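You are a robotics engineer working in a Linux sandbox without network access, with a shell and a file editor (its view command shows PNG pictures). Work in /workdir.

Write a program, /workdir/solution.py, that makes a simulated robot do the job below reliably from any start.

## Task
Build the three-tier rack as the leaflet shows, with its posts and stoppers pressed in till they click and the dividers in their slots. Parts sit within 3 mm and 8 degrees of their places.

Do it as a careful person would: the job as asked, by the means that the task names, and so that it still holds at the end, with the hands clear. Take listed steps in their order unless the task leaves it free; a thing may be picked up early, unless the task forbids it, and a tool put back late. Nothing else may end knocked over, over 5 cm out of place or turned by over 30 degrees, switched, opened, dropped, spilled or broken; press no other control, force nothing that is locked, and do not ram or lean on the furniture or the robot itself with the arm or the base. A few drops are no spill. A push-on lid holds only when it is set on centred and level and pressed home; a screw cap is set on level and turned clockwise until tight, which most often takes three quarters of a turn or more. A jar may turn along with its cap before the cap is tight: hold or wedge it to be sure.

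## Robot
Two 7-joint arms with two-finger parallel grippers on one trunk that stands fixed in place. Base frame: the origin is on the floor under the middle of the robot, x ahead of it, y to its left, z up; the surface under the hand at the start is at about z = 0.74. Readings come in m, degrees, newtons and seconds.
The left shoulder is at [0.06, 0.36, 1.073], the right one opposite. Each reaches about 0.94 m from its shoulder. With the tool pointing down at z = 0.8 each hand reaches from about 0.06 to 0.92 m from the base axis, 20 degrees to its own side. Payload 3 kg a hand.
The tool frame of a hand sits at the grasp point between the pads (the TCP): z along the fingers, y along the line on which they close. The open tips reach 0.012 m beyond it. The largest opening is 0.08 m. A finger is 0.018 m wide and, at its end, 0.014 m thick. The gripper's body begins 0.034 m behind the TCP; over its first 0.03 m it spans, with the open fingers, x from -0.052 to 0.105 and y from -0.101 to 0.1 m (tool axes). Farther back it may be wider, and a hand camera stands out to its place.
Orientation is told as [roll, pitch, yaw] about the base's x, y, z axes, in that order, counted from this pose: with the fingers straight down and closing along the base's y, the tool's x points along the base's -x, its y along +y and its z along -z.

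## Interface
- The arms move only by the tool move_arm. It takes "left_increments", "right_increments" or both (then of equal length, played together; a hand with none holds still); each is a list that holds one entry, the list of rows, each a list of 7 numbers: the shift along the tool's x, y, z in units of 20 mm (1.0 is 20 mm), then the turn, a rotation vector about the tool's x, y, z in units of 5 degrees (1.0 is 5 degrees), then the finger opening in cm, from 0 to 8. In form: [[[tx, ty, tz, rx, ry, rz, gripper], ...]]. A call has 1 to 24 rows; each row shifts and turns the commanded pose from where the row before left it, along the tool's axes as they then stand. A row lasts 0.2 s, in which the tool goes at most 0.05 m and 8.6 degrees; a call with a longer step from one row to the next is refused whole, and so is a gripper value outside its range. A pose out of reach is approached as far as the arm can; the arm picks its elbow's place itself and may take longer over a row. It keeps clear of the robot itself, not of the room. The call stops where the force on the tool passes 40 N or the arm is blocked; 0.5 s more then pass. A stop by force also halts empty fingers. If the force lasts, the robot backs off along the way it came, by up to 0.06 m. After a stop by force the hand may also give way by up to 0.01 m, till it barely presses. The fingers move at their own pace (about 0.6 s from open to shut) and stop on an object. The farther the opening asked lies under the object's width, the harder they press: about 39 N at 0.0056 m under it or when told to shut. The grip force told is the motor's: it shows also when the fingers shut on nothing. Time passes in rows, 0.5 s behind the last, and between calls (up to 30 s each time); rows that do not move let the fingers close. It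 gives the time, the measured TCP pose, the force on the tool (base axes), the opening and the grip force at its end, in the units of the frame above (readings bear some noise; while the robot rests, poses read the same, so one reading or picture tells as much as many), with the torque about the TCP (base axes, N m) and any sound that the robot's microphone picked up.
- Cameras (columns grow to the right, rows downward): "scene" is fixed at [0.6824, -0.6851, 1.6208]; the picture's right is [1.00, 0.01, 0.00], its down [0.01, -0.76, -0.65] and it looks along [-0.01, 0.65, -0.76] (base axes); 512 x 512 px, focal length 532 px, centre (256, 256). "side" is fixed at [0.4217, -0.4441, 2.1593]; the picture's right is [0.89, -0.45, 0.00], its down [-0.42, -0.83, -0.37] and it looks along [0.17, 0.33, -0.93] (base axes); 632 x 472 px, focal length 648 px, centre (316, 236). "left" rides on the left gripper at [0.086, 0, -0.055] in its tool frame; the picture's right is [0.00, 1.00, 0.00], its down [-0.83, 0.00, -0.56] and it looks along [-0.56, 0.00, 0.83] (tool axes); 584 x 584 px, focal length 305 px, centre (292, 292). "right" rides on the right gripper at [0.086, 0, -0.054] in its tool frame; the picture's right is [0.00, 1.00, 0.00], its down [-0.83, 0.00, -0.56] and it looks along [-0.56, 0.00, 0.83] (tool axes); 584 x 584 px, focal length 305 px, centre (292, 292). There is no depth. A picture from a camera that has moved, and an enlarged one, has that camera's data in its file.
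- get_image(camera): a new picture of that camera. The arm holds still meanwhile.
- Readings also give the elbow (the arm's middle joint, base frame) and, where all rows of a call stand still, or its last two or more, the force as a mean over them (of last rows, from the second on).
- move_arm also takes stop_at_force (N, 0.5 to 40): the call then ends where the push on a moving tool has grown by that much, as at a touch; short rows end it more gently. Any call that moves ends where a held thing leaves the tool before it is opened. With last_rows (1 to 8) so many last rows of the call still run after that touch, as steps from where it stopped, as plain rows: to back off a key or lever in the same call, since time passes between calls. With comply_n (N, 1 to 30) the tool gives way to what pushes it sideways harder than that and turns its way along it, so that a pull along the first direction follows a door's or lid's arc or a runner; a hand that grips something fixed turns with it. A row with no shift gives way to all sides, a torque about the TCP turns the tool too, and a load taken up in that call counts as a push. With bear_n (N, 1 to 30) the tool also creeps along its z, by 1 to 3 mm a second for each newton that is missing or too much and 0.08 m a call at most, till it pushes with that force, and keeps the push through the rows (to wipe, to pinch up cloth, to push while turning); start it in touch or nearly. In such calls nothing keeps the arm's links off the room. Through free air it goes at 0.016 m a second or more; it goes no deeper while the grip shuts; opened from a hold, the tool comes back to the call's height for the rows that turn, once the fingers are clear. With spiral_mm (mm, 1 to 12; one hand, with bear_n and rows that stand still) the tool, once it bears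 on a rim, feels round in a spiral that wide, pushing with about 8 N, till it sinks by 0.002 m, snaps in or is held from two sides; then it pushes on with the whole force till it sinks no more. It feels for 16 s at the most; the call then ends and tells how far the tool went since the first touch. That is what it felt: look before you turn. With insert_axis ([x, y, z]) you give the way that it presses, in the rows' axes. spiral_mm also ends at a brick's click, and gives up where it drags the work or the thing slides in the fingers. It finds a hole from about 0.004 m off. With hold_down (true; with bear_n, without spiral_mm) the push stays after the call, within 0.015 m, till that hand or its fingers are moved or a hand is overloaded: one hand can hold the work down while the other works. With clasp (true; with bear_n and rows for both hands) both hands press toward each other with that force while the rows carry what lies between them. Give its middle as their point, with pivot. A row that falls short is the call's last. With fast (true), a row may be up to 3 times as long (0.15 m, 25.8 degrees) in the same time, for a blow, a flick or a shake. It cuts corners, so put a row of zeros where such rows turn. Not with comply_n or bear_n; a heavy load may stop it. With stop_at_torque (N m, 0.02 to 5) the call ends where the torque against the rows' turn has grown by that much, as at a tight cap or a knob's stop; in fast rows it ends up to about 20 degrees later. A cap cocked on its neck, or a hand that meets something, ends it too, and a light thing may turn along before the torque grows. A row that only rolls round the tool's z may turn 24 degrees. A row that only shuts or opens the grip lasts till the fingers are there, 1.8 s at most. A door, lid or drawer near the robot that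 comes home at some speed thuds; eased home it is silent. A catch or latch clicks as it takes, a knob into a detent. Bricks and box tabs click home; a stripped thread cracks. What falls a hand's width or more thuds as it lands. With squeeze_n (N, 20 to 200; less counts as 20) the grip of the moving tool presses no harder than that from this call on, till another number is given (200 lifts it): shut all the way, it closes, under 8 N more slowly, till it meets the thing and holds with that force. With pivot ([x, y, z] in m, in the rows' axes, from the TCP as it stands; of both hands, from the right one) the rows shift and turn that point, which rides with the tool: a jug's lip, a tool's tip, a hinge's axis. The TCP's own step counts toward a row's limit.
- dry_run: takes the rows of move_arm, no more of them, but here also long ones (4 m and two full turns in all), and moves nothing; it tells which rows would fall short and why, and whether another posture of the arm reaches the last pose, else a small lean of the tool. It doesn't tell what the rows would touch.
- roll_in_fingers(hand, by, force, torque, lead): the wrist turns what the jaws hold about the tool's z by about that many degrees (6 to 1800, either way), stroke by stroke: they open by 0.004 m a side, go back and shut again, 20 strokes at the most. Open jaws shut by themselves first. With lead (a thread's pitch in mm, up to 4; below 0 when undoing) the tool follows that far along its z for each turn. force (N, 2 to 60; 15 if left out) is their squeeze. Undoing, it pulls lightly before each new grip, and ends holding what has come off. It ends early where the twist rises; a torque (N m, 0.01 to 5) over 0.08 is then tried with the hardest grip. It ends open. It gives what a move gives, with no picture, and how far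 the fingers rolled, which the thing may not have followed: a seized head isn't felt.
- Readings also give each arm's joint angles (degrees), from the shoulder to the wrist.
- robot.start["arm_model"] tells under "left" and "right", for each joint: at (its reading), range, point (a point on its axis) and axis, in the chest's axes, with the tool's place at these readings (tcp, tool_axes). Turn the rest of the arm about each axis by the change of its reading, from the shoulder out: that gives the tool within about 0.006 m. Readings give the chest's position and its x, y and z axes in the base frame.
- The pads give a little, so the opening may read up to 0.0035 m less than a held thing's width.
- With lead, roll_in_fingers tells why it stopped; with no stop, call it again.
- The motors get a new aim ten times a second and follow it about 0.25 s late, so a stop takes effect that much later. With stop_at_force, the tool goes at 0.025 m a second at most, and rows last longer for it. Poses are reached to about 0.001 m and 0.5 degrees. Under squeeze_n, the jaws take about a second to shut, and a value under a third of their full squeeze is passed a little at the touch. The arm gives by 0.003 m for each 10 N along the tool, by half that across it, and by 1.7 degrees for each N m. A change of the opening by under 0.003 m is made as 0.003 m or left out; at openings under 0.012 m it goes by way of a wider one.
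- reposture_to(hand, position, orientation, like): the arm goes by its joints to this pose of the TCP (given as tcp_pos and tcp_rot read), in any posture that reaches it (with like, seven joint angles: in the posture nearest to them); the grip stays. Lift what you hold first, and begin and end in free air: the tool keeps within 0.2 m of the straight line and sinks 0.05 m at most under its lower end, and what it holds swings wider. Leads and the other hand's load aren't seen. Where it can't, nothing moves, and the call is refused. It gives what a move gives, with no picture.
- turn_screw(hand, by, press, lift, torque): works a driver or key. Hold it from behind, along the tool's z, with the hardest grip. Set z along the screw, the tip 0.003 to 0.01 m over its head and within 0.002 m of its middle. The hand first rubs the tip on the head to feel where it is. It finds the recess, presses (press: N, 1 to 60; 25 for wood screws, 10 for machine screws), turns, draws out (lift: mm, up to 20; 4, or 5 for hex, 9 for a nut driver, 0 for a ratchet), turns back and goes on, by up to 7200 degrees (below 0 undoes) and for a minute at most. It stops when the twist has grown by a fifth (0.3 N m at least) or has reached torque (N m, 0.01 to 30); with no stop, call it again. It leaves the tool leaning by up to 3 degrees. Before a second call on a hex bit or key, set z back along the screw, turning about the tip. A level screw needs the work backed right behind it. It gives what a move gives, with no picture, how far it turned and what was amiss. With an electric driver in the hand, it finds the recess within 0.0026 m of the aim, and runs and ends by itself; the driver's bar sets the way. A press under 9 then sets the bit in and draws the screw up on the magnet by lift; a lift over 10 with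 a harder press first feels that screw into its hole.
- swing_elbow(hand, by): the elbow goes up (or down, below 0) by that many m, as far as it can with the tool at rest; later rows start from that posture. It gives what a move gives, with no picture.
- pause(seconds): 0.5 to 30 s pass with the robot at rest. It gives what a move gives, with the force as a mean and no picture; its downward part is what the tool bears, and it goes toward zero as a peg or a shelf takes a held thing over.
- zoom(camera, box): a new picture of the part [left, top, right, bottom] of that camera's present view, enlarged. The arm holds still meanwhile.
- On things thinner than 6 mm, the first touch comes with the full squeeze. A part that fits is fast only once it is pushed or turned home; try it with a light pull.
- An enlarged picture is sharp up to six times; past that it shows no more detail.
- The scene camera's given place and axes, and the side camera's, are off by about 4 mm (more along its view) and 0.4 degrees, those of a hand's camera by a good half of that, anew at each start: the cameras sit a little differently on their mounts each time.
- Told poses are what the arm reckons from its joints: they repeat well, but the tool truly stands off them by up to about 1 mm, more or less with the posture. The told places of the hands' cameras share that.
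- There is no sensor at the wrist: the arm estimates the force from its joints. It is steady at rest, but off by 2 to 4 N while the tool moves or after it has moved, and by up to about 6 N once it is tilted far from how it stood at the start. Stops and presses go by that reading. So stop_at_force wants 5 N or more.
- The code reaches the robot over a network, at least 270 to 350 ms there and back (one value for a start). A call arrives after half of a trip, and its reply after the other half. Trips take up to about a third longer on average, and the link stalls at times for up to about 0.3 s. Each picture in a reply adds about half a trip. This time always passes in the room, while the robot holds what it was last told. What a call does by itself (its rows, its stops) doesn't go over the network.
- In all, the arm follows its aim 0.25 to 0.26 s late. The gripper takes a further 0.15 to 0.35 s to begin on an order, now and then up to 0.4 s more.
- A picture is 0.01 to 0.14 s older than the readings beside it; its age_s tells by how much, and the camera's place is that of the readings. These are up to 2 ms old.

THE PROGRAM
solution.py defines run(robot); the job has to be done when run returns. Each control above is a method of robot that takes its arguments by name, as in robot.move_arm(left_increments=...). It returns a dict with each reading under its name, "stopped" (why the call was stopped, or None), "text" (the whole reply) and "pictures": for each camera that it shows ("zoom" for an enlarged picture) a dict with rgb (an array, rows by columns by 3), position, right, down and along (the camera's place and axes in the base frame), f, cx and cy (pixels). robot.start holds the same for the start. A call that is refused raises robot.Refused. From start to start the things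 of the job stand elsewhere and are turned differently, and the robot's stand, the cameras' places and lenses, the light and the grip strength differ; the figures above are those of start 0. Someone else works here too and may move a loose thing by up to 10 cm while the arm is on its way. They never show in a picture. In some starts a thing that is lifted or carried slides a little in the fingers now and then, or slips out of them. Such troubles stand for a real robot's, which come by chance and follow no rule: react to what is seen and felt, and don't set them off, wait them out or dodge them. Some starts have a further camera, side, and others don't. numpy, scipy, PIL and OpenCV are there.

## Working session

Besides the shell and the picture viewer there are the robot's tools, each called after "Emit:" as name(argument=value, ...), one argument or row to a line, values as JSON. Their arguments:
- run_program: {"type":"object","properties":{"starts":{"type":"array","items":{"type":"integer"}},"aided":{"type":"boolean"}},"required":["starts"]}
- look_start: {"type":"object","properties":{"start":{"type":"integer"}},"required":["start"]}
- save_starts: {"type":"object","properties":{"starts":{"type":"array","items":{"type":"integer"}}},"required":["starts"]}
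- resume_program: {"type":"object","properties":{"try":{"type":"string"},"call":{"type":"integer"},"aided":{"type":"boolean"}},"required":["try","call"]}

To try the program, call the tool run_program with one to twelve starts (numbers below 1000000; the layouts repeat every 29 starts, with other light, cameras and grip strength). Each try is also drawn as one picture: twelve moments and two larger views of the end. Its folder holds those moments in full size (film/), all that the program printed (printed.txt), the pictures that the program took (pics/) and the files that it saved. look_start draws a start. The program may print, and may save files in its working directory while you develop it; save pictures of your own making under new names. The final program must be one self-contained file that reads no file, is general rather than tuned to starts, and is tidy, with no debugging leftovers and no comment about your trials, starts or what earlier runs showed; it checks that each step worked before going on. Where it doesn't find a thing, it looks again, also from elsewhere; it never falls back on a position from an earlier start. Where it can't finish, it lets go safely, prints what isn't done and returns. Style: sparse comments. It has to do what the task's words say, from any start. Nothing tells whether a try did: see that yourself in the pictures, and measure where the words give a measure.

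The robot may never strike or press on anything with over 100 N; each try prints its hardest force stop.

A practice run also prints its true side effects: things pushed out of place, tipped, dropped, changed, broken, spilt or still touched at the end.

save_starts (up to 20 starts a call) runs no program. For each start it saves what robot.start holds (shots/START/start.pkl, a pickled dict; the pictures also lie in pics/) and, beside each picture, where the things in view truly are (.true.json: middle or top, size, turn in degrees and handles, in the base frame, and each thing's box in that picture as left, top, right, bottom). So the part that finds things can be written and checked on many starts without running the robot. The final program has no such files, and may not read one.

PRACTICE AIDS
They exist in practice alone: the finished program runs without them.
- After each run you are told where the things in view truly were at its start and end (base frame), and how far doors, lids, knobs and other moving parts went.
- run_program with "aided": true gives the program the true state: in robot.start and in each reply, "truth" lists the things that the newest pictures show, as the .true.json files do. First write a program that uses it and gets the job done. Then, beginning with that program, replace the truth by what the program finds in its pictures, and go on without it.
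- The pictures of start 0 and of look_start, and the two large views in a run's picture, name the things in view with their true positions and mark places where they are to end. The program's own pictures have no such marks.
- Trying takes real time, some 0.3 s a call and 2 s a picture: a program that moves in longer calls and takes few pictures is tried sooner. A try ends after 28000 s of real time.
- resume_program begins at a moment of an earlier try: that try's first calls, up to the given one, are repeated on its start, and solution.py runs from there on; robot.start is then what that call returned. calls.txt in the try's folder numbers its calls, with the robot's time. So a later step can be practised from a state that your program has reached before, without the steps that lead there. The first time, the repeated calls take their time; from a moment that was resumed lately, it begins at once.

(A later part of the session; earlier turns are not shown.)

```bash
cd /workdir; wc -l src/*; grep -v '^      t' runs/037_start177/log.txt | awk '{print}' | cut -c1-220 | sed -n '1,400p' | grep -n '' | tail -n 190 | head -n 130
```

```text
   163 src/10_geometry.py
    68 src/15_dev.py
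   274 src/20_vision.py
   423 src/30_bench.py
   324 src/40_arm.py
   311 src/50_planning.py
   877 src/60_job.py
  2440 total
81:   down to 1.3 mm, aside [0.7, -0.2]
82:   pressed to 0.0 mm, clicked True
83:STEP post lavender [ 0.6704 -0.2077  0.7755]
84:pick white post at [0.6305 0.124  0.7968] right cost 5.17 (0.6305 0.1240 0.8203 60.0 0.0 0.0)
85:   confirm white post 0.90 moved [-0.2, 0.2, -0.0] lean 0 turn -0.0
86:   picture v014_at_post
87:   grip (0.6303 0.1242 0.8203 60.0 0.0 0.0) 0.032 cost 0.57
88:   aim (0.6703 -0.2080 0.8446 66.1 0.0 -0.0) 0.0
89:   watch 210 cost 2.70 (0.4066 -0.1386 0.9518 -15.0 0.0 -36.0)
90:   inspect [('white post', 169, 0.78), ('lavender tray', 381, 0.8)] held [-0.1, -0.2, -1.1, -0.1, -0.3, 0.4] tier [-0.9, 0.7, -0.0, 0.0, -0.0, -0.3] drift [-0.3, 1.4, -1.4, 0.4, -0.1, -0.0] [0.0, -0.4, -1.5, -0.2, 0.0, 0
91:   picture v015_insp_post
92:   down to 2.2 mm, aside [0.4, 0.3]
93:   pressed to 0.9 mm, clicked True
94:STEP post lavender [ 0.7007 -0.0126  0.7757]
95:pick white post at [0.576  0.2283 0.7969] left cost 4.08 (0.5760 0.2283 0.8204 -60.0 0.0 0.0)
96:   confirm white post 0.90 moved [0.2, -0.1, 0.0] lean 0 turn -0.0
97:   picture v016_at_post
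98:   grip (0.5762 0.2282 0.8205 -60.0 0.0 0.0) 0.032 cost 0.49
99:   aim (0.7006 -0.0125 0.8445 -54.2 0.0 0.0) 0.1
100:   watch 47 cost 3.10 (0.6494 -0.2046 0.9245 75.0 0.0 -36.0)
101:   inspect [('white post', 171, 0.94), ('lavender tray', 310, 0.96)] held [0.2, 0.2, 0.0, -0.2, 0.2, -0.2] tier [0.9, -0.0, -0.0, 0.0, -0.0, -0.0] drift [0.1, -0.3, -0.7, -0.0, 0.1, 0.0] [0.5, 0.0, -2.0, 0.1, -0.1, -0.2]
102:   picture v017_insp_post
103:   down to 1.2 mm, aside [0.8, -0.4]
104:   pressed to 0.1 mm, clicked True
105:STEP tray lavender [ 0.7532 -0.1205  0.8546]
106:pick pink tray at [0.7684 0.1377 0.7699] right cost 1.75 (0.7679 0.0462 0.7799 -0.3 0.0 -12.0)
107:   confirm pink tray 0.96 moved [0.3, 0.5, -0.8] lean 0 turn 0.1
108:   picture v018_at_tray
109:   grip (0.7684 0.0467 0.7790 -0.2 0.1 -12.0) 0.022 cost 1.92
110:   aim (0.7387 -0.2109 0.8843 -9.2 0.1 -12.0) 0.1
111:   watch 164 cost 2.27 (0.7517 0.0770 1.0015 -90.0 0.0 -36.0)
112:   inspect [('pink tray', 492, 0.97), ('lavender tray', 227, 0.92)] held [-0.2, -0.1, 0.3, 0.1, -0.1, 0.0] tier [0.1, -0.7, -0.0, 0.0, 0.0, -0.2] drift [-0.0, -0.1, -0.2, -0.3, -0.0, -0.1] [0.1, 0.6, -0.7, 0.1, 0.0, 0.0]
113:   picture v019_insp_tray
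114:   down to -0.6 mm, aside [0.4, 0.4]
115:   seated pink tray 613 0.95 [0.6, -0.4, -0.1, 0.1, -0.2, -0.1]
116:   picture v020_done_tray
117:   picture v021_review
118:   confirm lavender tray 0.69 moved [-0.6, 0.1, 0.1] lean 0 turn 0.1
119:   confirm teal tray 0.85 moved [0.2, -0.1, -0.2] lean 0 turn 0.0
120:   confirm yellow divider 0.91 moved [-0.2, -0.0, -0.2] lean 0 turn 0.0
121:   confirm yellow divider 0.93 moved [0.1, -0.1, -0.3] lean 0 turn 0.1
122:   confirm white post 0.87 moved [-0.2, -0.2, -0.2] lean 0 turn 0.0
123:   confirm white post 0.87 moved [0.1, -0.0, 0.2] lean 0 turn -0.0
124:   confirm white post 0.88 moved [-0.0, -0.0, 0.1] lean 0 turn -0.0
125:   confirm white post 0.88 moved [-0.4, -0.2, 0.0] lean 0 turn -0.0
126:   confirm white stopper 0.88 moved [-0.0, -0.1, 0.4] lean 86 turn -0.3
127:   confirm white stopper 0.86 moved [-0.1, -0.2, 0.0] lean 91 turn 0.2
128:   confirm white stopper 0.83 moved [-0.1, -0.1, 0.3] lean 89 turn -0.0
129:   confirm white stopper 0.90 moved [-0.0, 0.5, 0.1] lean 90 turn -0.4
130:STEP post pink [ 0.8054 -0.2294  0.8806]
131:pick white post at [0.5753 0.124  0.7968] right cost 5.48 (0.5753 0.1240 0.8203 60.0 0.0 0.0)
132:   confirm white post 0.88 moved [0.0, 0.7, 0.0] lean 0 turn -0.0
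133:   picture v022_at_post
134:   grip (0.5753 0.1247 0.8204 60.0 0.0 0.0) 0.032 cost 0.90
135:   aim (0.8055 -0.2293 0.9492 65.7 0.1 -0.0) 0.5
136:   watch 182 cost 2.88 (0.7053 -0.0591 1.0295 -60.0 0.0 -36.0)
137:   inspect [('white post', 169, 0.99), ('pink tray', 403, 0.96)] held [-0.1, 0.1, -0.2, -0.2, -0.3, 0.1] tier [0.4, -0.3, -0.0, -0.0, -0.0, -0.2] drift [-0.0, 0.7, -0.4, 0.2, 0.1, 0.1] [-0.1, 0.7, 0.3, 0.1, 0.0, 0.1]
138:   picture v023_insp_post
139:   down to 1.4 mm, aside [0.1, -0.0]
140:   pressed to 0.2 mm, clicked True
141:STEP post pink [ 0.8381 -0.034   0.8808]
142:pick white post at [0.6306 0.1759 0.7968] right cost 6.39 (0.6306 0.1758 0.8203 90.0 0.0 -30.0)
143:   confirm white post 0.88 moved [0.4, 0.9, 0.2] lean 0 turn -0.0
144:   picture v024_at_post
145:   grip (0.6310 0.1767 0.8205 90.0 0.0 -30.0) 0.032 cost 1.42
146:   aim (0.8384 -0.0338 0.9499 35.5 0.1 -30.0) 0.6
147:   watch 173 cost 2.45 (0.7855 0.1565 1.0297 -75.0 0.0 -36.0)
148:   inspect [('white post', 151, 0.63), ('pink tray', 292, 0.86)] held [0.7, 0.3, -5.1, -0.2, -10.1, -0.1] tier [-4.5, -6.4, -0.0, -0.0, 0.0, -3.6] drift [0.1, 0.5, -0.2, -0.0, 0.1, 0.0] [0.6, 0.8, 0.6, 0.0, -0.0, -0.0]
149:   picture v025_insp_post
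150:   inspect [('white post', 164, 0.34), ('pink tray', 293, 0.85)] held [9.1, 0.2, -6.4, -0.5, -25.5, 0.2] tier [-4.6, -5.1, 0.0, 0.0, 0.0, -3.7] drift [0.3, -0.9, 2.6, -0.0, 0.0, -0.0] [-0.3, 0.7, 0.2, 0.1, -0.1, -0.0]
151:   inspect [('white post', 162, 0.29), ('pink tray', 290, 0.77)] held [-5.5, -0.5, -1.2, -1.1, 28.3, 1.2] tier [-2.3, -1.6, -0.0, 0.0, -0.0, -3.7] drift [1.1, 2.0, -0.4, -0.0, 0.0, -0.0] [-1.8, -1.3, -1.8, -0.1, -0.2, -0
152:   inspect [('white post', 165, 0.52), ('pink tray', 309, 0.86)] held [1.4, 0.1, 0.8, -1.0, -1.2, 0.4] tier [-8.9, -1.4, 0.0, -0.0, 0.0, -3.2] drift [0.8, -0.8, 2.1, 0.0, 0.0, -0.1] [-0.2, 1.1, 0.0, 0.1, -0.1, -0.1]
153:   picture v026_insp_post
154:   inspect [('white post', 165, 0.19), ('pink tray', 307, 0.84)] held [9.9, 0.3, -0.3, 2.5, -29.6, -0.1] tier [-9.8, -0.4, 0.0, -0.0, 0.0, -3.3] drift [-0.5, -2.3, 6.1, 0.0, 0.0, -0.0] [-1.2, 1.5, -0.0, 0.1, -0.1, -0.0]
155:   inspect [('white post', 175, 0.21), ('pink tray', 299, 0.88)] held [-1.3, -0.3, 3.6, -1.2, 28.3, 0.8] tier [-9.2, 1.0, 0.0, -0.0, 0.0, -3.4] drift [1.5, -2.7, 4.9, 0.2, 0.0, -0.0] [-1.9, 1.1, -0.9, 0.1, -0.2, 0.0]
156:   inspect [('white post', 155, 0.39), ('pink tray', 319, 0.9)] held [-1.7, 0.3, -1.0, 0.7, 0.2, 0.1] tier [-8.4, -5.4, -0.0, -0.0, 0.0, -3.6] drift [0.3, 0.6, -0.9, -0.0, 0.1, -0.0] [0.6, 1.2, 0.3, 0.1, -0.0, -0.1]
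157:   picture v027_insp_post
158:   inspect [('white post', 158, 0.15), ('pink tray', 320, 0.88)] held [7.4, 0.3, -2.9, 2.8, -29.1, 0.1] tier [-9.3, -3.6, 0.0, -0.0, 0.0, -3.6] drift [-0.2, -2.0, 4.7, -0.0, -0.0, -0.0] [-0.7, 1.4, 0.1, 0.2, -0.1, -0.1]
159:   inspect [('white post', 184, 0.17), ('pink tray', 313, 0.89)] held [-1.4, -0.0, 6.9, -1.2, 31.8, 1.2] tier [-10.4, 0.6, 0.0, -0.0, -0.0, -3.9] drift [-0.3, -4.5, 8.6, 0.4, -0.0, 0.1] [-3.7, 1.3, -1.1, 0.2, -0.3, 0.0]
160:TROUBLE the right arm falls short 
161:STEP post pink [ 0.8599 -0.0748  0.8807]
162:   aim (0.8626 -0.0744 0.9450 25.2 -0.4 -18.9) 1.8
163:   watch 0 cost 1.88 (0.7852 0.1567 1.0297 -75.0 0.1 -36.0)
164:   inspect [('white post', 165, 0.28), ('pink tray', 292, 0.48)] held [-4.1, -0.2, 1.9, -0.6, -2.0, 0.0] tier [5.7, 6.0, 0.0, -0.0, -0.0, -5.6] drift [1.3, -2.3, 0.6, 0.1, 0.0, -0.0] [0.5, 1.7, 0.4, -0.1, 0.1, -0.1]
165:   picture v028_insp_post
166:   inspect [('white post', 162, 0.48), ('pink tray', 298, 0.47)] held [5.2, -0.1, -1.6, 1.4, -26.4, -0.1] tier [6.1, 3.1, 0.0, -0.0, -0.0, -5.6] drift [0.5, -1.9, 3.0, 0.1, 0.0, -0.0] [-0.6, 1.1, 0.7, -0.0, -0.0, -0.1]
167:   inspect [('white post', 176, 0.27), ('pink tray', 279, 0.49)] held [0.0, -0.1, 0.8, -1.0, 25.7, 0.8] tier [4.0, 3.8, 0.0, -0.0, -0.0, -5.6] drift [0.1, -3.1, 1.2, 0.1, -0.0, -0.0] [0.9, 2.3, -0.9, -0.2, 0.2, -0.2]
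168:TROUBLE the right arm falls short 
169:STEP post pink [ 0.8654 -0.078   0.8807]
170:   aim (0.6628 -0.1952 0.9426 19.7 0.9 7.5) 10.0
171:   watch 173 cost 2.19 (0.6029 -0.0067 1.0295 -75.0 0.0 -36.0)
172:   inspect [('white post', 127, 0.33), ('pink tray', 402, 0.1)] held [-5.9, 0.0, -6.1, -1.1, 0.9, 0.4] tier [-2.2, 5.8, 0.0, -0.0, -0.0, 1.4] drift [0.1, -1.1, 4.2, 0.1, 0.0, 0.5] [-1.0, 2.3, 0.1, -0.5, 0.2, -0.3]
173:   picture v029_insp_post
174:   inspect [('white post', 136, 0.42), ('pink tray', 405, 0.11)] held [1.6, 0.1, -1.8, -5.6, -20.1, -1.3] tier [1.0, 8.5, -0.0, -0.0, 0.0, 0.5] drift [1.2, 2.1, 0.8, -0.2, 0.5, 0.4] [-1.1, 1.0, 2.5, -0.3, -0.0, -0.1]
175:   inspect [('white post', 168, 0.14), ('pink tray', 379, 0.12)] held [-6.7, 0.5, 0.6, 3.8, 33.6, -0.9] tier [-1.4, -3.1, -0.0, -0.0, 0.0, 0.3] drift [-1.5, -3.5, -5.1, 0.0, 0.3, 0.1] [4.4, 4.8, -0.7, -0.4, 0.4, 0.2]
176:   rack moved [-88.1, 10.1, 0.1, -0.0, 0.1, 0.0]
177:TROUBLE the pink tray is not where it was 
178:   aim (0.6379 0.0718 0.8125 -0.1 0.9 7.6) 2.2
179:TROUBLE the white post slipped out 
180:search [ 0.6187 -0.1364] {'tray': 0, 'post': 1, 'divider': 0, 'stopper': 0}
181:   rack moved [0.0, 0.0, 0.0, -0.0, 0.0, 0.0]
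182:   confirm white stopper 0.38 moved [-6.4, -3.5, 0.0] lean 90 turn -151.2
183:   confirm white stopper 0.88 moved [0.4, 0.7, -1.3] lean 90 turn -0.4
184:   confirm white stopper 0.86 moved [0.6, 0.5, -1.5] lean 90 turn 0.3
185:   confirm white stopper 0.91 moved [0.0, -0.1, -0.4] lean 86 turn 0.4
186:   stray post 826 [ 0.6224 -0.1387  0.7762] [80.0, 28.0, 108.0] 0.91 [ 0.6348 -0.14    0.7636] lean 100
187:   stray post 51 [ 0.5729 -0.2301  0.9281] [24.0, 12.0, 20.0] 0.20 [ 0.578  -0.2219  0.9612] lean 7
188:   stray post 45 [ 0.6176 -0.2421  0.814 ] [8.0, 8.0, 68.0] 0.38 [ 0.6217 -0.2518  0.8108] lean 4
189:   stray post 40 [ 0.5488 -0.2023  0.9338] [36.0, 32.0, 16.0] 0.11 [ 0.5598 -0.1922  0.9425] lean 68
190:   stray post 36 [ 0.607  -0.2876  0.7609] [8.0, 8.0, 28.0] 0.17 [ 0.6128 -0.2867  0.7623] lean 176
191:   picture v030_search
192:   found white post [ 0.6348 -0.14    0.7636] lean 100
193:STEP post pink [ 0.8183 -0.153   0.8807]
194:relay post 276 [2.0, 2.2, 2.3, 2.4, 2.5, 2.6, 2.6, 2.7] 9.1
195:pick white post at [ 0.6348 -0.14    0.7636] left cost 9.06 (0.6152 -0.1364 0.7736 -10.4 0.0 -12.0)
196:   confirm white post 0.87 moved [0.8, -1.2, 0.8] lean 98 turn 0.2
197:   picture v031_at_post
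198:   grip (0.6160 -0.1377 0.7733 -10.2 0.0 -12.0) 0.029 cost 8.73
199:   aim (0.7125 0.1224 0.7652 -110.0 0.0 -19.8) 5.0
200:   confirm white post 0.88 moved [-3.7, 3.2, -0.7] lean 90 turn 0.0
201:   picture v032_at_post
202:pick white post at [0.7018 0.1063 0.7583] right cost 2.01 (0.6961 0.0908 0.7654 70.0 0.0 -22.0)
203:   confirm white post 0.84 moved [-0.4, 0.8, -0.0] lean 90 turn -0.0
204:   picture v033_at_post
205:   grip (0.6957 0.0916 0.7654 70.0 0.0 -22.0) 0.032 cost 2.02
206:   aim (0.8142 -0.1471 0.9423 124.5 0.0 67.9) 1.4
207:   watch 165 cost 4.57 (0.8168 0.1197 1.0570 -90.0 0.0 -36.0)
208:   inspect [('white post', 109, 0.79), ('pink tray', 257, 0.14)] held [-1.4, -0.0, 1.1, -0.2, 1.3, 0.0] tier [-3.7, -2.6, -0.0, -0.0, -0.0, 2.1] drift [0.1, 0.4, -0.9, -0.1, 0.1, -0.1] [0.1, 0.1, 0.1, 0.1, -0.1, -0.1]
209:   picture v034_insp_post
210:   rack moved [18.4, -9.9, -0.0, -0.0, -0.0, -3.9]
```

```bash
cd /workdir; cat src/60_job*
```

```text
PEGS = [flat(x, y, TRAY_HEIGHT - PEG) for x, y in SOCKETS]
SEATS = {'divider': [flat(x, 0, 0.004, 90) for x in SLOTS], 'post': PEGS, 'stopper': PEGS, 'tray': [flat(0, 0, TIER)]}
STEPS = [('divider', 'lavender'), ('post', 'lavender'), ('tray', 'lavender'), ('post', 'pink'), ('tray', 'pink'),
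         ('divider', 'teal'), ('stopper', 'teal')]
DEPTH = {'divider': 0.036, 'post': PEG, 'stopper': PEG, 'tray': 0.012}
WIDTH = {'divider': (0.002, 0.007), 'post': (0.014, 0.021), 'stopper': (0.014, 0.046), 'tray': (0.0012, 0.008)}
VIEWS = [(0, -15), (90, 0), (170, 25)]
PECKS = MM * np.array([(0, 0), (0, 1), (0, -1), (0, 0), (1.5, 0), (-1.5, 0),
                       (0, 0), (3.5, 0), (-3.5, 0), (0, 2), (0, -2)])


class GiveUp(Exception):
    """The job cannot be finished."""


class Worker:
    """Moves the arms about the bench, and takes, sets down and fits single parts."""

    def __init__(self, robot):
        self.arms = self.left, self.right = Arm(robot, 'left'), Arm(robot, 'right')
        self.left.other, self.right.other = self.right, self.left
        self.bench = Bench()

    def room(self, without=None):
        gone = [part for thing in (without, self.left.held, self.right.held) if thing
                for part in self.bench.stack(thing)]
        return Room(self.bench, [thing for thing in self.bench.things if thing not in gone])

    @staticmethod
    def way(arm, goal, room):
        """The stances up and across to above the goal, and those down to it."""
        level = arm.held is not None and arm.held.kind == 'tray'
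        legs = room.route(arm, arm.stance, goal, hand_cloud(arm.opening, arm.held, arm.hold), level)
        parts = [legs[:-1], legs[-1:]] if len(legs) > 1 and legs[-1][0, 2] > goal[2] + 0.04 else [legs]
        return [sweep(part, 0.03 if arm.held else 0.045) for part in parts]

    @staticmethod
    def fly(arm, way):
        arm.glide(way[0])
        arm.raise_elbow(0.1 if arm.miss(arm.parked) < 0.02 and not arm.held else 0.008)
        for path in way[1:]:
            arm.go(np.vstack([arm.stance, path[1:]]))

    def park(self, arm):
        arm.untangle()
        if arm.miss(arm.parked) > 0.02:
            self.fly(arm, self.way(arm, arm.parked, self.room()))

    def travel(self, arm, goal):
        arm.untangle()
        way = self.way(arm, goal, self.room())
        if arm.gap(np.vstack(way)) < 0.02:
            self.park(arm.other)
        self.fly(arm, way)
        if arm.miss(goal) > 0.01:
            raise Trouble(f'the {arm.side} arm falls short')

    def look(self, arm, point, turn, pitch, distance=0.27):
        room, cloud = self.room(), hand_cloud(0.08)
        stance = arm.aimed(point, -arm.sign * turn, pitch, distance, 22)
        stance[2] = max(stance[2], 0.94)
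        for _ in range(100):
            stretch, roll, bend = (value[0] for value in arm.posture(stance)[:3])
            if not 0.38 < stretch < 0.685:
                stance[:2] += 0.005 * np.sign(0.5 - stretch) * unit(stance[:2] - arm.shoulder[:2])
            elif bend < 14 or roll > 100:
                stance[5] *= 0.9
            elif (room.sunk(room.wide, apply(frames(stance)[0], cloud)) > -LIFT
                  or room.sunk(room.broad, arm.forearm(stance)[0]) > -0.08):
                stance[2] += 0.01
        arm.opening = 0.08
        self.travel(arm, stance)
        return arm.shot()

    def look_round(self, x, y):
        arm = min((arm for arm in self.arms if not arm.held), key=lambda arm: abs(y - arm.shoulder[1]))
        height = max(self.room().top[cell_of(np.array([x, y]))], BOARD)
        return [self.look(arm, (x, y, height), *view) for view in VIEWS]

    def survey(self):
        if RESUME and self.bench.things: return  #D
        bench = self.bench = Bench()
        shots = []
        for x, y in ((0.56, 0.23), (0.66, 0.34), (0.5, 0.14)):
            for arm in self.arms:
                self.travel(arm, np.array([x, arm.sign * y - 0.03, 1.1, 0, 0, 0]))
                shots.append(arm.shot())
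            bench.find_trays(shots, 0.15)
            if not bench.missing('tray'):
                break
        else:
            raise Trouble('a tray is not to be seen')
        trays = sorted(bench.things, key=lambda tray: -tray.middle[1])
        for arm, tray in ((self.left, trays[0]), (self.right, trays[2])):
            shots += [self.look(arm, tray.middle - (0.04, 0, 0), *view) for view in VIEWS]
        shots.append(self.look(self.right, trays[1].middle, 170, 25, 0.33))
        drifts = {shot: spread(0.5, 0.04) for shot in shots}
        fit(shots, bench.scene, [resting(thing) for thing in bench.things], (8, 4, 2), drifts, spread(2.5, 0.25))
        bench.find_standing(shots)
        bench.find_kit()
        if bench.kit is None:
            raise Trouble('the posts and dividers are not to be seen')
        fit(shots, bench.scene, [resting(thing) for thing in bench.things], (4, 2), drifts, spread(2.5, 0.25))
        bench.find_leaflet(shots)
        bench.find_table(shots)
        bench.find_stoppers(shots)
        note_bench(bench)  #D
        self.search(bench.doubts)

    def search(self, spots):
        """Looks round these spots, and then over the whole table, till every part is found."""
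        bench, shots, visited = self.bench, [], []
        spots = list(spots) + [apply(bench.kit.pose, (x, y, 0))[:2] for x in (0.06, 0.24) for y in (0.25, -0.25)]
        most = len(spots) + 4
        while spots and len(visited) < most and any(bench.missing(kind) for kind in COUNTS):
            spot = spots.pop(0)
            if all(np.linalg.norm(np.subtract(spot, other)) > 0.06 for other in visited):
                note('search', np.array(spot), {kind: bench.missing(kind) for kind in COUNTS})  #D
                visited.append(spot)
                shots += self.look_round(*spot)
                dump(f'search{_LOG["pic"]:03d}_{len(visited)}', self, shots[-3:])  #D
                known = list(bench.things)  #D
                bench.find_missing(shots, spot)
                note_picture('search', shots[-3:], [t for t in bench.things if t not in known], bench.scene)  #D
                for t in bench.things: note('   found', t, t.middle, 'lean', round(lean(t.pose))) if t not in known else None  #D
                spots = bench.doubts[:len(visited) % 2] + spots

    def hunt(self, kind):
        """Looks farther afield if a part of this kind is still missing."""
        for xs, ys in (((-0.02, 0.26), (0, 0.45, -0.45)), ((0.04, 0.17), (0.16, -0.16, 0.36, -0.36))):
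            if self.bench.missing(kind):
                self.search([apply(self.bench.kit.pose, (x, y, 0))[:2] for y in ys for x in xs])
        if self.bench.missing(kind):
            raise GiveUp(f'a {kind} is not to be found')

    def review(self):
        """Checks from above that the loose things are where they were, and looks for those that are not."""
        bench = self.bench
        shots = [self.look(self.left if y > 0 else self.right, apply(bench.kit.pose, (0.1, y, 0)), *view, 0.33)
                 for y in (0.25, -0.25, -0.01) for view in VIEWS[:2]]
        note_picture('review', shots[::2], bench.things, bench.scene)  #D
        gone = [thing for thing in bench.loose(*COUNTS) if not bench.confirm(shots, thing)]
        for thing in gone:
            if bench.load(thing):
                self.find_rack()
            else:
                bench.things.remove(thing)
        self.search([thing.middle[:2] for thing in gone])

    def find_rack(self):
        self.bench.find_rack(self.look_round(*self.bench.top_tier().middle[:2]))

    def lose(self, thing):
        for part in self.bench.stack(thing):
            self.bench.things.remove(part)
        self.search([thing.middle[:2]])

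    def confirm(self, arm, thing):
        shot = arm.shot()
        there = self.bench.confirm([shot], thing)
        note_picture(f'at_{thing.kind}', [shot], [thing], self.bench.scene)  #D
        if not there:
            if self.bench.load(thing):
                self.find_rack()
            else:
                self.lose(thing)
            raise Trouble(f'the {thing} is not where it was')

    def choose(self, things, ways, goals, before=None, after=None):
        """The best plan for taking one of these things to one of these goals, if there is any."""
        before, best = before or self.room(), None
        for thing in things:
            later = after or (self.room(thing) if thing.kind == 'tray' else before)
            for arm in self.arms:
                extra = 0.0
                if thing.kind == 'post' and thing.upright:
                    # Posts beside the rack go first. The right arm reaches only the nearest, so they are kept for it.
                    extra = (4 * ramp(self.bench.from_rack(thing), 0.05, 0.08) + (arm is self.right)
                             + 20 * max(arm.sign * (other.middle - thing.middle)[1] for other in things))
                limit = best.cost if best else np.inf
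                best = planned(arm, thing, ways, goals, before, later, None, limit, extra) or best
        return best

    def grasp(self, plan):
        arm, thing = plan.arm, plan.thing
        note(f'pick {thing} at', thing.middle, arm.side, f'cost {plan.cost:.2f}', st(plan.pick))  #D
        above = 0.06 if thing.kind == 'tray' else 0.045
        for _ in range(3):
            arm.opening = 0.05 if thing.upright and thing.kind not in RADIUS else 0.08
            self.travel(arm, self.hover(arm, plan.pick, above))
            self.confirm(arm, thing)
            plan = planned(arm, thing, plan.ways, plan.goals, self.room(), self.room(thing), plan.pick)
            if plan is None:
                raise Trouble(f'the {thing} does not lie as it seemed')
            if arm.miss(self.hover(arm, plan.pick, above)) < 0.015:
                break
        note('   grip', st(plan.pick), f'{plan.opening:.3f} cost {plan.cost:.2f}')  #D
        thing.failed.append(plan.pick)
        arm.opening = plan.opening
        self.travel(arm, raised(arm.stance, -0.003))
        self.travel(arm, raised(plan.pick, above - 0.003))
        arm.settle(raised(plan.pick, above - 0.012))
        if arm.line(plan.pick, 0.005, stop_at_force=10) and arm.miss(plan.pick) > 4 * MM:
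            raise Trouble(f'the fingers met something on the way to the {thing}')
        edgewise = thing.kind == 'divider' and not thing.upright
        if edgewise:
            arm.lower(0.003, 6, 0.001)
            arm.ease()
        arm.grip(0.0)
        narrowest, widest = (0.033, 0.0415) if edgewise else WIDTH[thing.kind]
        if not narrowest < arm.width < widest:
            raise Trouble(f'the fingers missed the {thing}')
        thing.failed.clear()
        arm.origin = thing.pose
        aside = apply(inverse(arm.tool), plan.pick[:3]) * (1, 0, 1)
        if thing.kind in RADIUS and arm.width < 0.024:
            thing.pose = squared(thing, plan.pick[3])
        self.bench.move(thing, arm.tool @ pose(aside) @ inverse(frames(plan.pick)[0]) @ thing.pose)
        arm.take(thing, plan.opening)

    def pick(self, plan):
        self.grasp(plan)
        plan.arm.lift(0.03, 0.008)
        return plan.arm

    def hover(self, arm, pick, height):
        """The stance above a grip at which the fingers can stand open."""
        room = self.room()
        tips = apply(frames(pick)[0], finger_cloud(arm.opening))
        return raised(pick, max(height, room.sunk(room.snug, tips) + 0.005))

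    def watch(self, arm, point):
        """Brings the free hand to where its camera sees the other hand's work from the side."""
        helper, room = arm.other, self.room()
        helper.opening = 0.08
        stances = [helper.aimed(point, yaw, slope - 56, distance) for yaw in range(0, 360, 15)
                   for slope in (20, 30, 40) for distance in (0.26, 0.32, 0.4)]
        stances = np.vstack([helper.stance, helper.unwound(np.array(stances))])
        cameras = frames(stances) @ helper.mount
        sight = point - cameras[:, :3, 3]
        distance = np.linalg.norm(sight, axis=1)
        costs = (0.5 * helper.strain(stances) + 4 * distance + 4 * (1 - np.abs(unit(sight) @ arm.tool[:3, 1]))
                 + np.minimum(np.abs(stances - helper.stance) @ LIKENESS / 6, 0.5)
                 + 5 * arm.hides(point + 0.012 * np.vstack([np.eye(3), -np.eye(3)]), cameras[:, :3, 3]))
        if self.bench.leaflet and arm.held.colour == 'white':
            # A white part shows badly against the leaflet.
            back = inverse(self.bench.leaflet.pose)
            costs += 0.7 * np.isfinite(LEAFLET.entry(apply(back, point), unit(sight) @ back[:3, :3].T))
        costs[(unit(sight) * cameras[:, :3, 2]).sum(1) < 0.95] = np.inf
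        for k in np.argsort(costs)[:np.isfinite(costs).sum()]:
            if (helper.gap(stances[k]) > 0.03 and room.in_sight(cameras[k, :3, 3], point)
                    and room.sunk(room.wide, apply(frames(stances[k])[0], hand_cloud(0.08))) < -LIFT
                    and room.sunk(room.broad, helper.forearm(stances[k])[0]) < -0.08):
                way = self.way(helper, stances[k], room)
                if helper.gap(np.vstack(way)) > 0.01:
                    note(f'   watch {k} cost {costs[k]:.2f}', st(stances[k]))  #D
                    if k:
                        self.fly(helper, way)
                    return True
        note('   no watch')  #D
        return False

    def inspect(self, arm, tier, point, watched):
        """Measures how the held part lies in the fingers, and where the tier stands."""
        thing, bench = arm.held, self.bench
        shots = [arm.shot()]
        if watched:
            shots.append(arm.other.shot(point, 0.16 if thing.kind in RADIUS else 0.3))
        play = spread((4, 0.2, 4), (0.1, 8, 0.1)) if thing.kind == 'divider' else spread((4, 0.6, 4), (1.5, 8, 1.5))
        former, results = tier.pose, []
        dump(f'insp{_LOG["pic"] + 1:03d}', self, shots)  #D
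        for tipped in (0, -22, 22) if thing.kind in RADIUS else (0,):
            thing.pose = arm.tool @ pose(turn=spin([0, tipped * DEG, 0])) @ arm.hold
            for shot in shots:
                shot.drift = np.eye(4)
            groups = [Loose([thing], arm.tool, play), Loose(bench.stack(tier), former, spread((4, 4, 0), (0, 0, 2)))]
            drifts = {shot: spread(1.5, 0.2) for shot in shots}
            quality = fit(shots, bench.scene, groups, (10, 6, 3, 2, 2), drifts, faint=True)
            note('   inspect', [(str(t), q[0], round(q[1], 2)) for t, q in quality.items()][:2], 'held', twist(inverse(arm.tool) @ thing.pose @ inverse(arm.hold)), 'tier', twist(inverse(former) @ tier.pose), 'drift', *[twist(sh.drift) for sh in shots])  #D
            if not tipped: note_picture(f'insp_{thing.kind}', shots, list(quality), bench.scene, True)  #D
            results.append((quality[thing][1], thing.pose, quality[tier][1], tier.pose))
            bench.move(tier, former)
            if quality[thing][1] > 0.7:
                break
        share, thing.pose, tier_share, frame = max(results, key=lambda result: result[0])
< truncated lines 288-597 >
...d((min(toil, 10) + k / 30 - 60 * gain, shifts[k]))
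        note('work free', thing, len(moves), [(round(float(c), 1), mm(s)[:2]) for c, s in sorted(moves, key=lambda m: m[0])[:8]])  #D
        for cost, shift in sorted(moves, key=lambda move: move[0])[:30]:
            if thing.kind in RADIUS:
                # A round part soon rolls out from under the fingers.
                shift = shift * 0.024 / max(np.linalg.norm(np.cross(shift, thing.pose[:3, 2])), 0.024)
            ways = [(*dragged(arm, thing, shift, room), arm) for arm in self.arms]
            _, press, arm = min(ways, key=lambda way: way[0])
            if press is not None and cost < 9:
                note('   drag', arm.side, st(press), mm(shift))  #D
                self.drag(arm, thing, press, shift)
                return True
        return False

    def retreats(self, thing, others):
        """The shifts by which the rack can slide away from a part, each with a cost."""
        bench, lane = self.bench, Room(self.bench, others)
        base, gap = bench.tray(TRAYS[0]), bench.from_rack(thing)
        outline = apply(base.pose, CLOUDS['tray']) * (1, 1, 0) + UP * BOARD
        for bearing in (*range(0, 360, 15), 85, 275):
            least = gap
            for length in np.arange(0.01, 0.2, 0.015):
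                shift = length * (bench.kit.pose @ flat(0, 0, 0, bearing))[:3, 0]
                later = bench.from_rack(moved(thing, -shift))
                least = min(least, later)
                if not least or later > 0.13 or lane.sunk(lane.tight, outline + shift) > MM:
                    break
                if later > gap + 0.02:
                    crowd = sum(ramp(bench.from_rack(moved(part, -shift)), 0.08, 0.04) for part in others)
                    yield self.effort(pose(shift) @ base.pose) + 12 * length + 100 * (gap - least) + crowd, shift

    def give_room(self, thing):
        """Slides the rack aside if it is what keeps the hands from a part. It is held low so that it cannot tip."""
        bench, before = self.bench, self.room()
        base, best = bench.tray(TRAYS[0]), None
        rack, limit = bench.stack(base), 14
        others = [part for part in bench.things if part not in rack + [thing]]
        posts = [part for part in bench.load(base) if part.kind == 'post']
        for cost, shift in sorted(self.retreats(thing, others), key=lambda move: move[0]):
            if cost + 1 > limit:
                break
            after = Room(bench, others + [thing] + [moved(part, shift) for part in rack])
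            cost += self.toil(thing, after)
            if cost < limit:
                plan = self.choose([base], grips, [(pose(shift) @ base.pose, 0)], before)
                ways = [(0, plan.pick, plan.arm, plan.opening)] if plan else []
                ways += [(*towed(arm, posts, shift, before, after), arm, 0.04) for arm in self.arms if posts]
                for _, grip, arm, opening in sorted(ways, key=lambda way: way[0])[:1]:
                    if grip is not None:
                        best, limit = (arm, grip, opening, shift), cost
        note('give room', thing, best and (round(limit, 1), best[0].side, round(best[0].strain(best[1])[0], 1), st(best[1]), mm(best[3])))  #D
        if best:
            self.slide(*best)
            self.lose(thing)
        return bool(best)

    def unslot(self, thing):
        """Takes out a divider if it is what keeps the fingers from a part that fell into its tray."""
        bench = self.bench
        holes = [goal for hole in bench.free_holes('divider') for goal in alike('divider', hole)]
        for divider in [part for part in bench.things if part.kind == 'divider' and part.tray and holes]:
            plan = np.isfinite(self.toil(thing, self.room(divider))) and self.choose([divider], grips, holes)
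            if plan:
                divider.tray = None
                self.lay(self.pick(plan), holes)
                return True
        return False

    def free_one(self, things):
        return any(remedy(thing) for remedy in (self.give_room, self.work_free, self.unslot) for thing in things)

    def fallen(self, kind):
        """The parts of a kind that lie on their side, or only those that lie in the rack if there are any."""
        things = [thing for thing in self.bench.loose(kind) if not thing.upright and kind != 'tray']
        return [thing for thing in things if not self.bench.from_rack(thing)] or things

    def clear_stoppers(self):
        """Moves the stoppers that lie on an edge or that the rack would box in. Gives those that cannot be moved."""
        stoppers, stuck = sorted(self.bench.loose('stopper'), key=self.bench.margin), []
        sockets = [goal for seat in PEGS for goal in alike('stopper', self.site @ flat(0, 0, 2 * TIER) @ seat)]
        boxed = [part for part in self.fallen('divider') + self.fallen('post') if np.isinf(self.toil(part))]
        for stopper in stoppers:
            later = self.toil(stopper, self.finished(self.site, stoppers))
            needed = (np.isinf(later) or self.bench.margin(stopper) < 7 * MM
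                      or self.off_site() and stopper in self.covered(self.site)
                      or any(np.linalg.norm(part.middle - stopper.middle) < 0.1 for part in boxed)
                      or any(stopper in self.covered(tray.pose, (0.09, 0.06)) for tray in self.bench.loose('tray')))
            if needed or later > 2.5 and not stopper.laid and self.toil(stopper) < later - 1:
                others = [other for other in stoppers if other is not stopper]
                if not self.relay([stopper], sockets, self.finished(self.site, others)) and needed:
                    stuck.append(stopper)
        return stuck

    def off_site(self):
        shift = inverse(self.site) @ self.bench.tray(TRAYS[0]).pose
        return np.linalg.norm(shift[:3, 3]) > 0.008 or abs(wrap(heading(shift[:3, 0]), 180)) > 4

    def move_base(self, goals):
        plan = self.choose([self.bench.tray(TRAYS[0])], grips, goals) if goals else None
        if plan:
            self.lay(self.pick(plan), goals)
        return plan is not None

    def make_way(self, stopper):
        """Sets the base aside if it is what keeps the hands from a stopper."""
        bench = self.bench
        base, goals = bench.tray(TRAYS[0]), []
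        if np.isfinite(self.toil(stopper)) or np.isinf(self.toil(stopper, self.room(base))):
            return False
        grid = np.arange(0.1, 0.21, 0.0125), np.arange(-12, 13, 2) / 100, (0, 45, 90, 135)
        places = [(2 + effort / 10, frame) for effort, frame in self.places(self.room(base), *grid)]
        places += [(0, self.site)] * (not self.covered(self.site))
        others = [thing for thing in bench.things if thing not in bench.stack(base)]
        for cost, frame in places:
            cost += self.toil(stopper, Room(bench, others + [Thing('tray', '', frame)]))
            goals += alike('tray', frame, cost) if np.isfinite(cost) else []
        note('make way', len(places), len(goals))  #D
        return self.move_base(goals)

    def set_base(self):
        self.site = self.choose_site()
        for _ in range(5):
            stuck = self.clear_stoppers()
            if not any(np.isfinite(self.toil(stopper)) or self.make_way(stopper) for stopper in stuck):
                break
        if self.off_site() and not self.covered(self.site):
            self.move_base(alike('tray', self.site))

    def open_seats(self, kind, tier):
        """The poses of the seats that are still empty, the farthest first."""
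        seats = [tier.pose @ seat for seat in SEATS[kind]]
        filled = [part.pose[:3, 3] for part in self.bench.load(tier)]
        seats = [seat for seat in seats if all(np.linalg.norm(place - seat[:3, 3]) > 0.01 for place in filled)]
        return sorted(seats, key=lambda seat: -np.linalg.norm(seat[:3, 3] - self.left.shoulder))

    def fetch(self, kind, tier, goals):
        """Takes up a part in such a way that it can go to one of the goals."""
        things = self.bench.loose(kind)
        if kind == 'tray':
            things = [thing for thing in things if TRAYS.index(thing.colour) == TRAYS.index(tier.colour) + 1]
        if not things:
            raise Trouble(f'a {kind} has gone out of sight')
        fallen = [thing for thing in self.fallen(kind) if kind != 'stopper' or not self.bench.from_rack(thing)]
        plan = self.choose(fallen, seizes, None) if kind == 'divider' else None
        if plan:
            return self.pick(plan)
        # The dividers next to the rack go first, as it will soon stand in their way.
        nearest = [min(things, key=self.bench.from_rack)] * (kind == 'divider')
        for group in (fallen, nearest, things):
            group = [thing for thing in group if thing.upright or kind != 'divider']
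            for _ in range(4 * bool(group)):
                plan = self.choose(group, grips, goals)
                loose = [thing for thing in group if kind in RADIUS and not (plan and thing.upright)]
                if plan and (plan.cost < 4.5 or plan.thing.upright) or not loose:
                    break
                later = self.room(loose[0] if len(loose) == 1 else None)
                if not self.relay(loose, goals, later, plan.cost - 1 if plan else np.inf):
                    break
            else:
                plan = self.choose(group, grips, goals)
            if plan:
                return self.pick(plan)
        if not self.free_one(self.fallen(kind)):
            any(map(self.give_room, [thing for thing in things if thing.upright]))
        raise Trouble(f'no {kind} can be brought to its place')

    def fill(self, kind, colour):
        """Fits one more part of a kind to the tier of this colour."""
        bench = self.bench
        self.hunt('tray')
        if not bench.loose(kind):
            self.hunt(kind)
        base, tier = bench.tray(TRAYS[0]), bench.tray(colour)
        arm = next((arm for arm in self.arms if arm.held), None)
        if not arm or arm.held is base or arm.held.kind != kind:
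            if arm:
                self.put_back(arm)
            for thing, seat in itertools.product(bench.loose(kind), self.open_seats(kind, tier)):
                if kind in RADIUS and (np.abs(thing.pose - seat)[:3, 3] < (4 * MM, 4 * MM, PEG)).all():
                    return self.press_in(thing, tier, seat)
            if not bench.load(base):
                self.set_base()
            if kind == 'post' and len(self.open_seats(kind, tier)) == len(PEGS):
                # What has got beside the rack meanwhile is out of reach once the posts stand.
                self.review()
            self.site, arm = base.pose, None
            if kind != 'stopper':
                self.clear_stoppers()
            for _ in range(8):
                if self.choose(self.fallen(kind), seizes, None) or not self.free_one(self.fallen(kind)):
                    break
        seats = self.open_seats(kind, tier)
        note('STEP', kind, colour, seats[0][:3, 3])  #D
        order = {'post': 10, 'divider': 2}.get(kind, 0)
        goals = [goal for k, seat in enumerate(seats) for goal in alike(kind, seat, order * k)]
        arm = arm or self.fetch(kind, tier, goals)
        if kind == 'divider' and arm.width > 0.02:
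            arm = self.pass_over(arm, goals)
        if kind == 'stopper' and bench.in_front(arm.held.middle):
            self.draw_in(arm)
        return self.place(arm, goals, tier)

    def put_back(self, arm):
        """Sets the held part down where it came from, in its holder, or else on a free spot."""
        thing = arm.held
        goals = [(arm.origin, 0.0)]
        goals += [goal for hole in self.bench.free_holes(thing.kind) for goal in alike(thing.kind, hole, 2)]
        lowest = thing.middle[2] - apply(thing.pose, CLOUDS[thing.kind])[:, 2].min() - RADIUS.get(thing.kind, 0)
        goals += [(pose(spot + UP * lowest - thing.middle) @ thing.pose, 20) for spot in self.spots(thing, self.room())]
        self.lay(arm, goals)

    def recover(self, afresh):
        """Lifts the hands clear and finds what was dropped. Afresh, it also empties them and checks the table."""
        for arm in self.arms:
            if not arm.held and arm.opening < 0.01:
                arm.release(min(max(arm.clearance, arm.width + 0.012), 0.08))
            room = self.room()
            depth = room.sunk(room.wide, apply(arm.tool, hand_cloud(arm.opening, arm.held, arm.hold))) + LIFT
            if depth > 0:
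                arm.follow(paced([arm.stance, raised(arm.stance, min(depth, 0.04))], 0.01))
        for arm in self.arms:
            thing, arm.dropped = arm.dropped, None
            if thing:
                self.lose(thing)
            if arm.held and afresh:
                self.put_back(arm)
        if afresh and self.bench.kit:
            self.review()

    def persist(self, step, *arguments):
        for attempt in range(9):
            try:
                if attempt:
                    self.recover(attempt % 3 == 0)
                return step(*arguments)
            except (Trouble, ValueError) as trouble:
                reason = trouble
                print(f'Trying again, as {trouble}.')
                note('TROUBLE', trouble, '' if isinstance(trouble, Trouble) else __import__('traceback').format_exc())  #D
                dump(f'trouble{self.left.time:04.0f}', self)  #D
        raise GiveUp(reason)

    def unfinished(self):
        return [(kind, colour) for kind, colour in STEPS
                if self.bench.tray(colour) is None or self.open_seats(kind, self.bench.tray(colour))]

    def build(self):
        self.persist(self.survey)
        for _ in range(40):
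            if not self.unfinished():
                return
            dump(f'job{self.left.time:04.0f}', self)  #D
            self.persist(self.fill, *self.unfinished()[0])
        raise GiveUp('the parts do not stay in place')

    def withdraw(self):
        """Sets down whatever is still held, and takes the hands away."""
        for arm, attempt in itertools.product(self.arms, range(3)):
            try:
                if arm.held and attempt < 2:
                    self.put_back(arm)
                elif arm.held:
                    arm.lower(arm.stance[2] - TABLE, 7, 0.005)
                if arm.opening < 0.01:
                    arm.release(min(arm.width + 0.012, 0.08))
                self.park(arm)
            except Trouble as trouble:
                print(f'While clearing up, {trouble}.')


def run(robot):
    #F job = Job(robot)
    job = resumed(robot) or Job(robot)  #D
    try:
        job.build()
        print('The rack is built.')
    except GiveUp as reason:
        missing = ', '.join(f'a {kind} on the {colour} tray' for kind, colour in job.unfinished())
        print(f'The rack is not finished, as {reason}. Still missing: {missing}.')
        note('GIVEUP', reason)  #D
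    job.withdraw()
```

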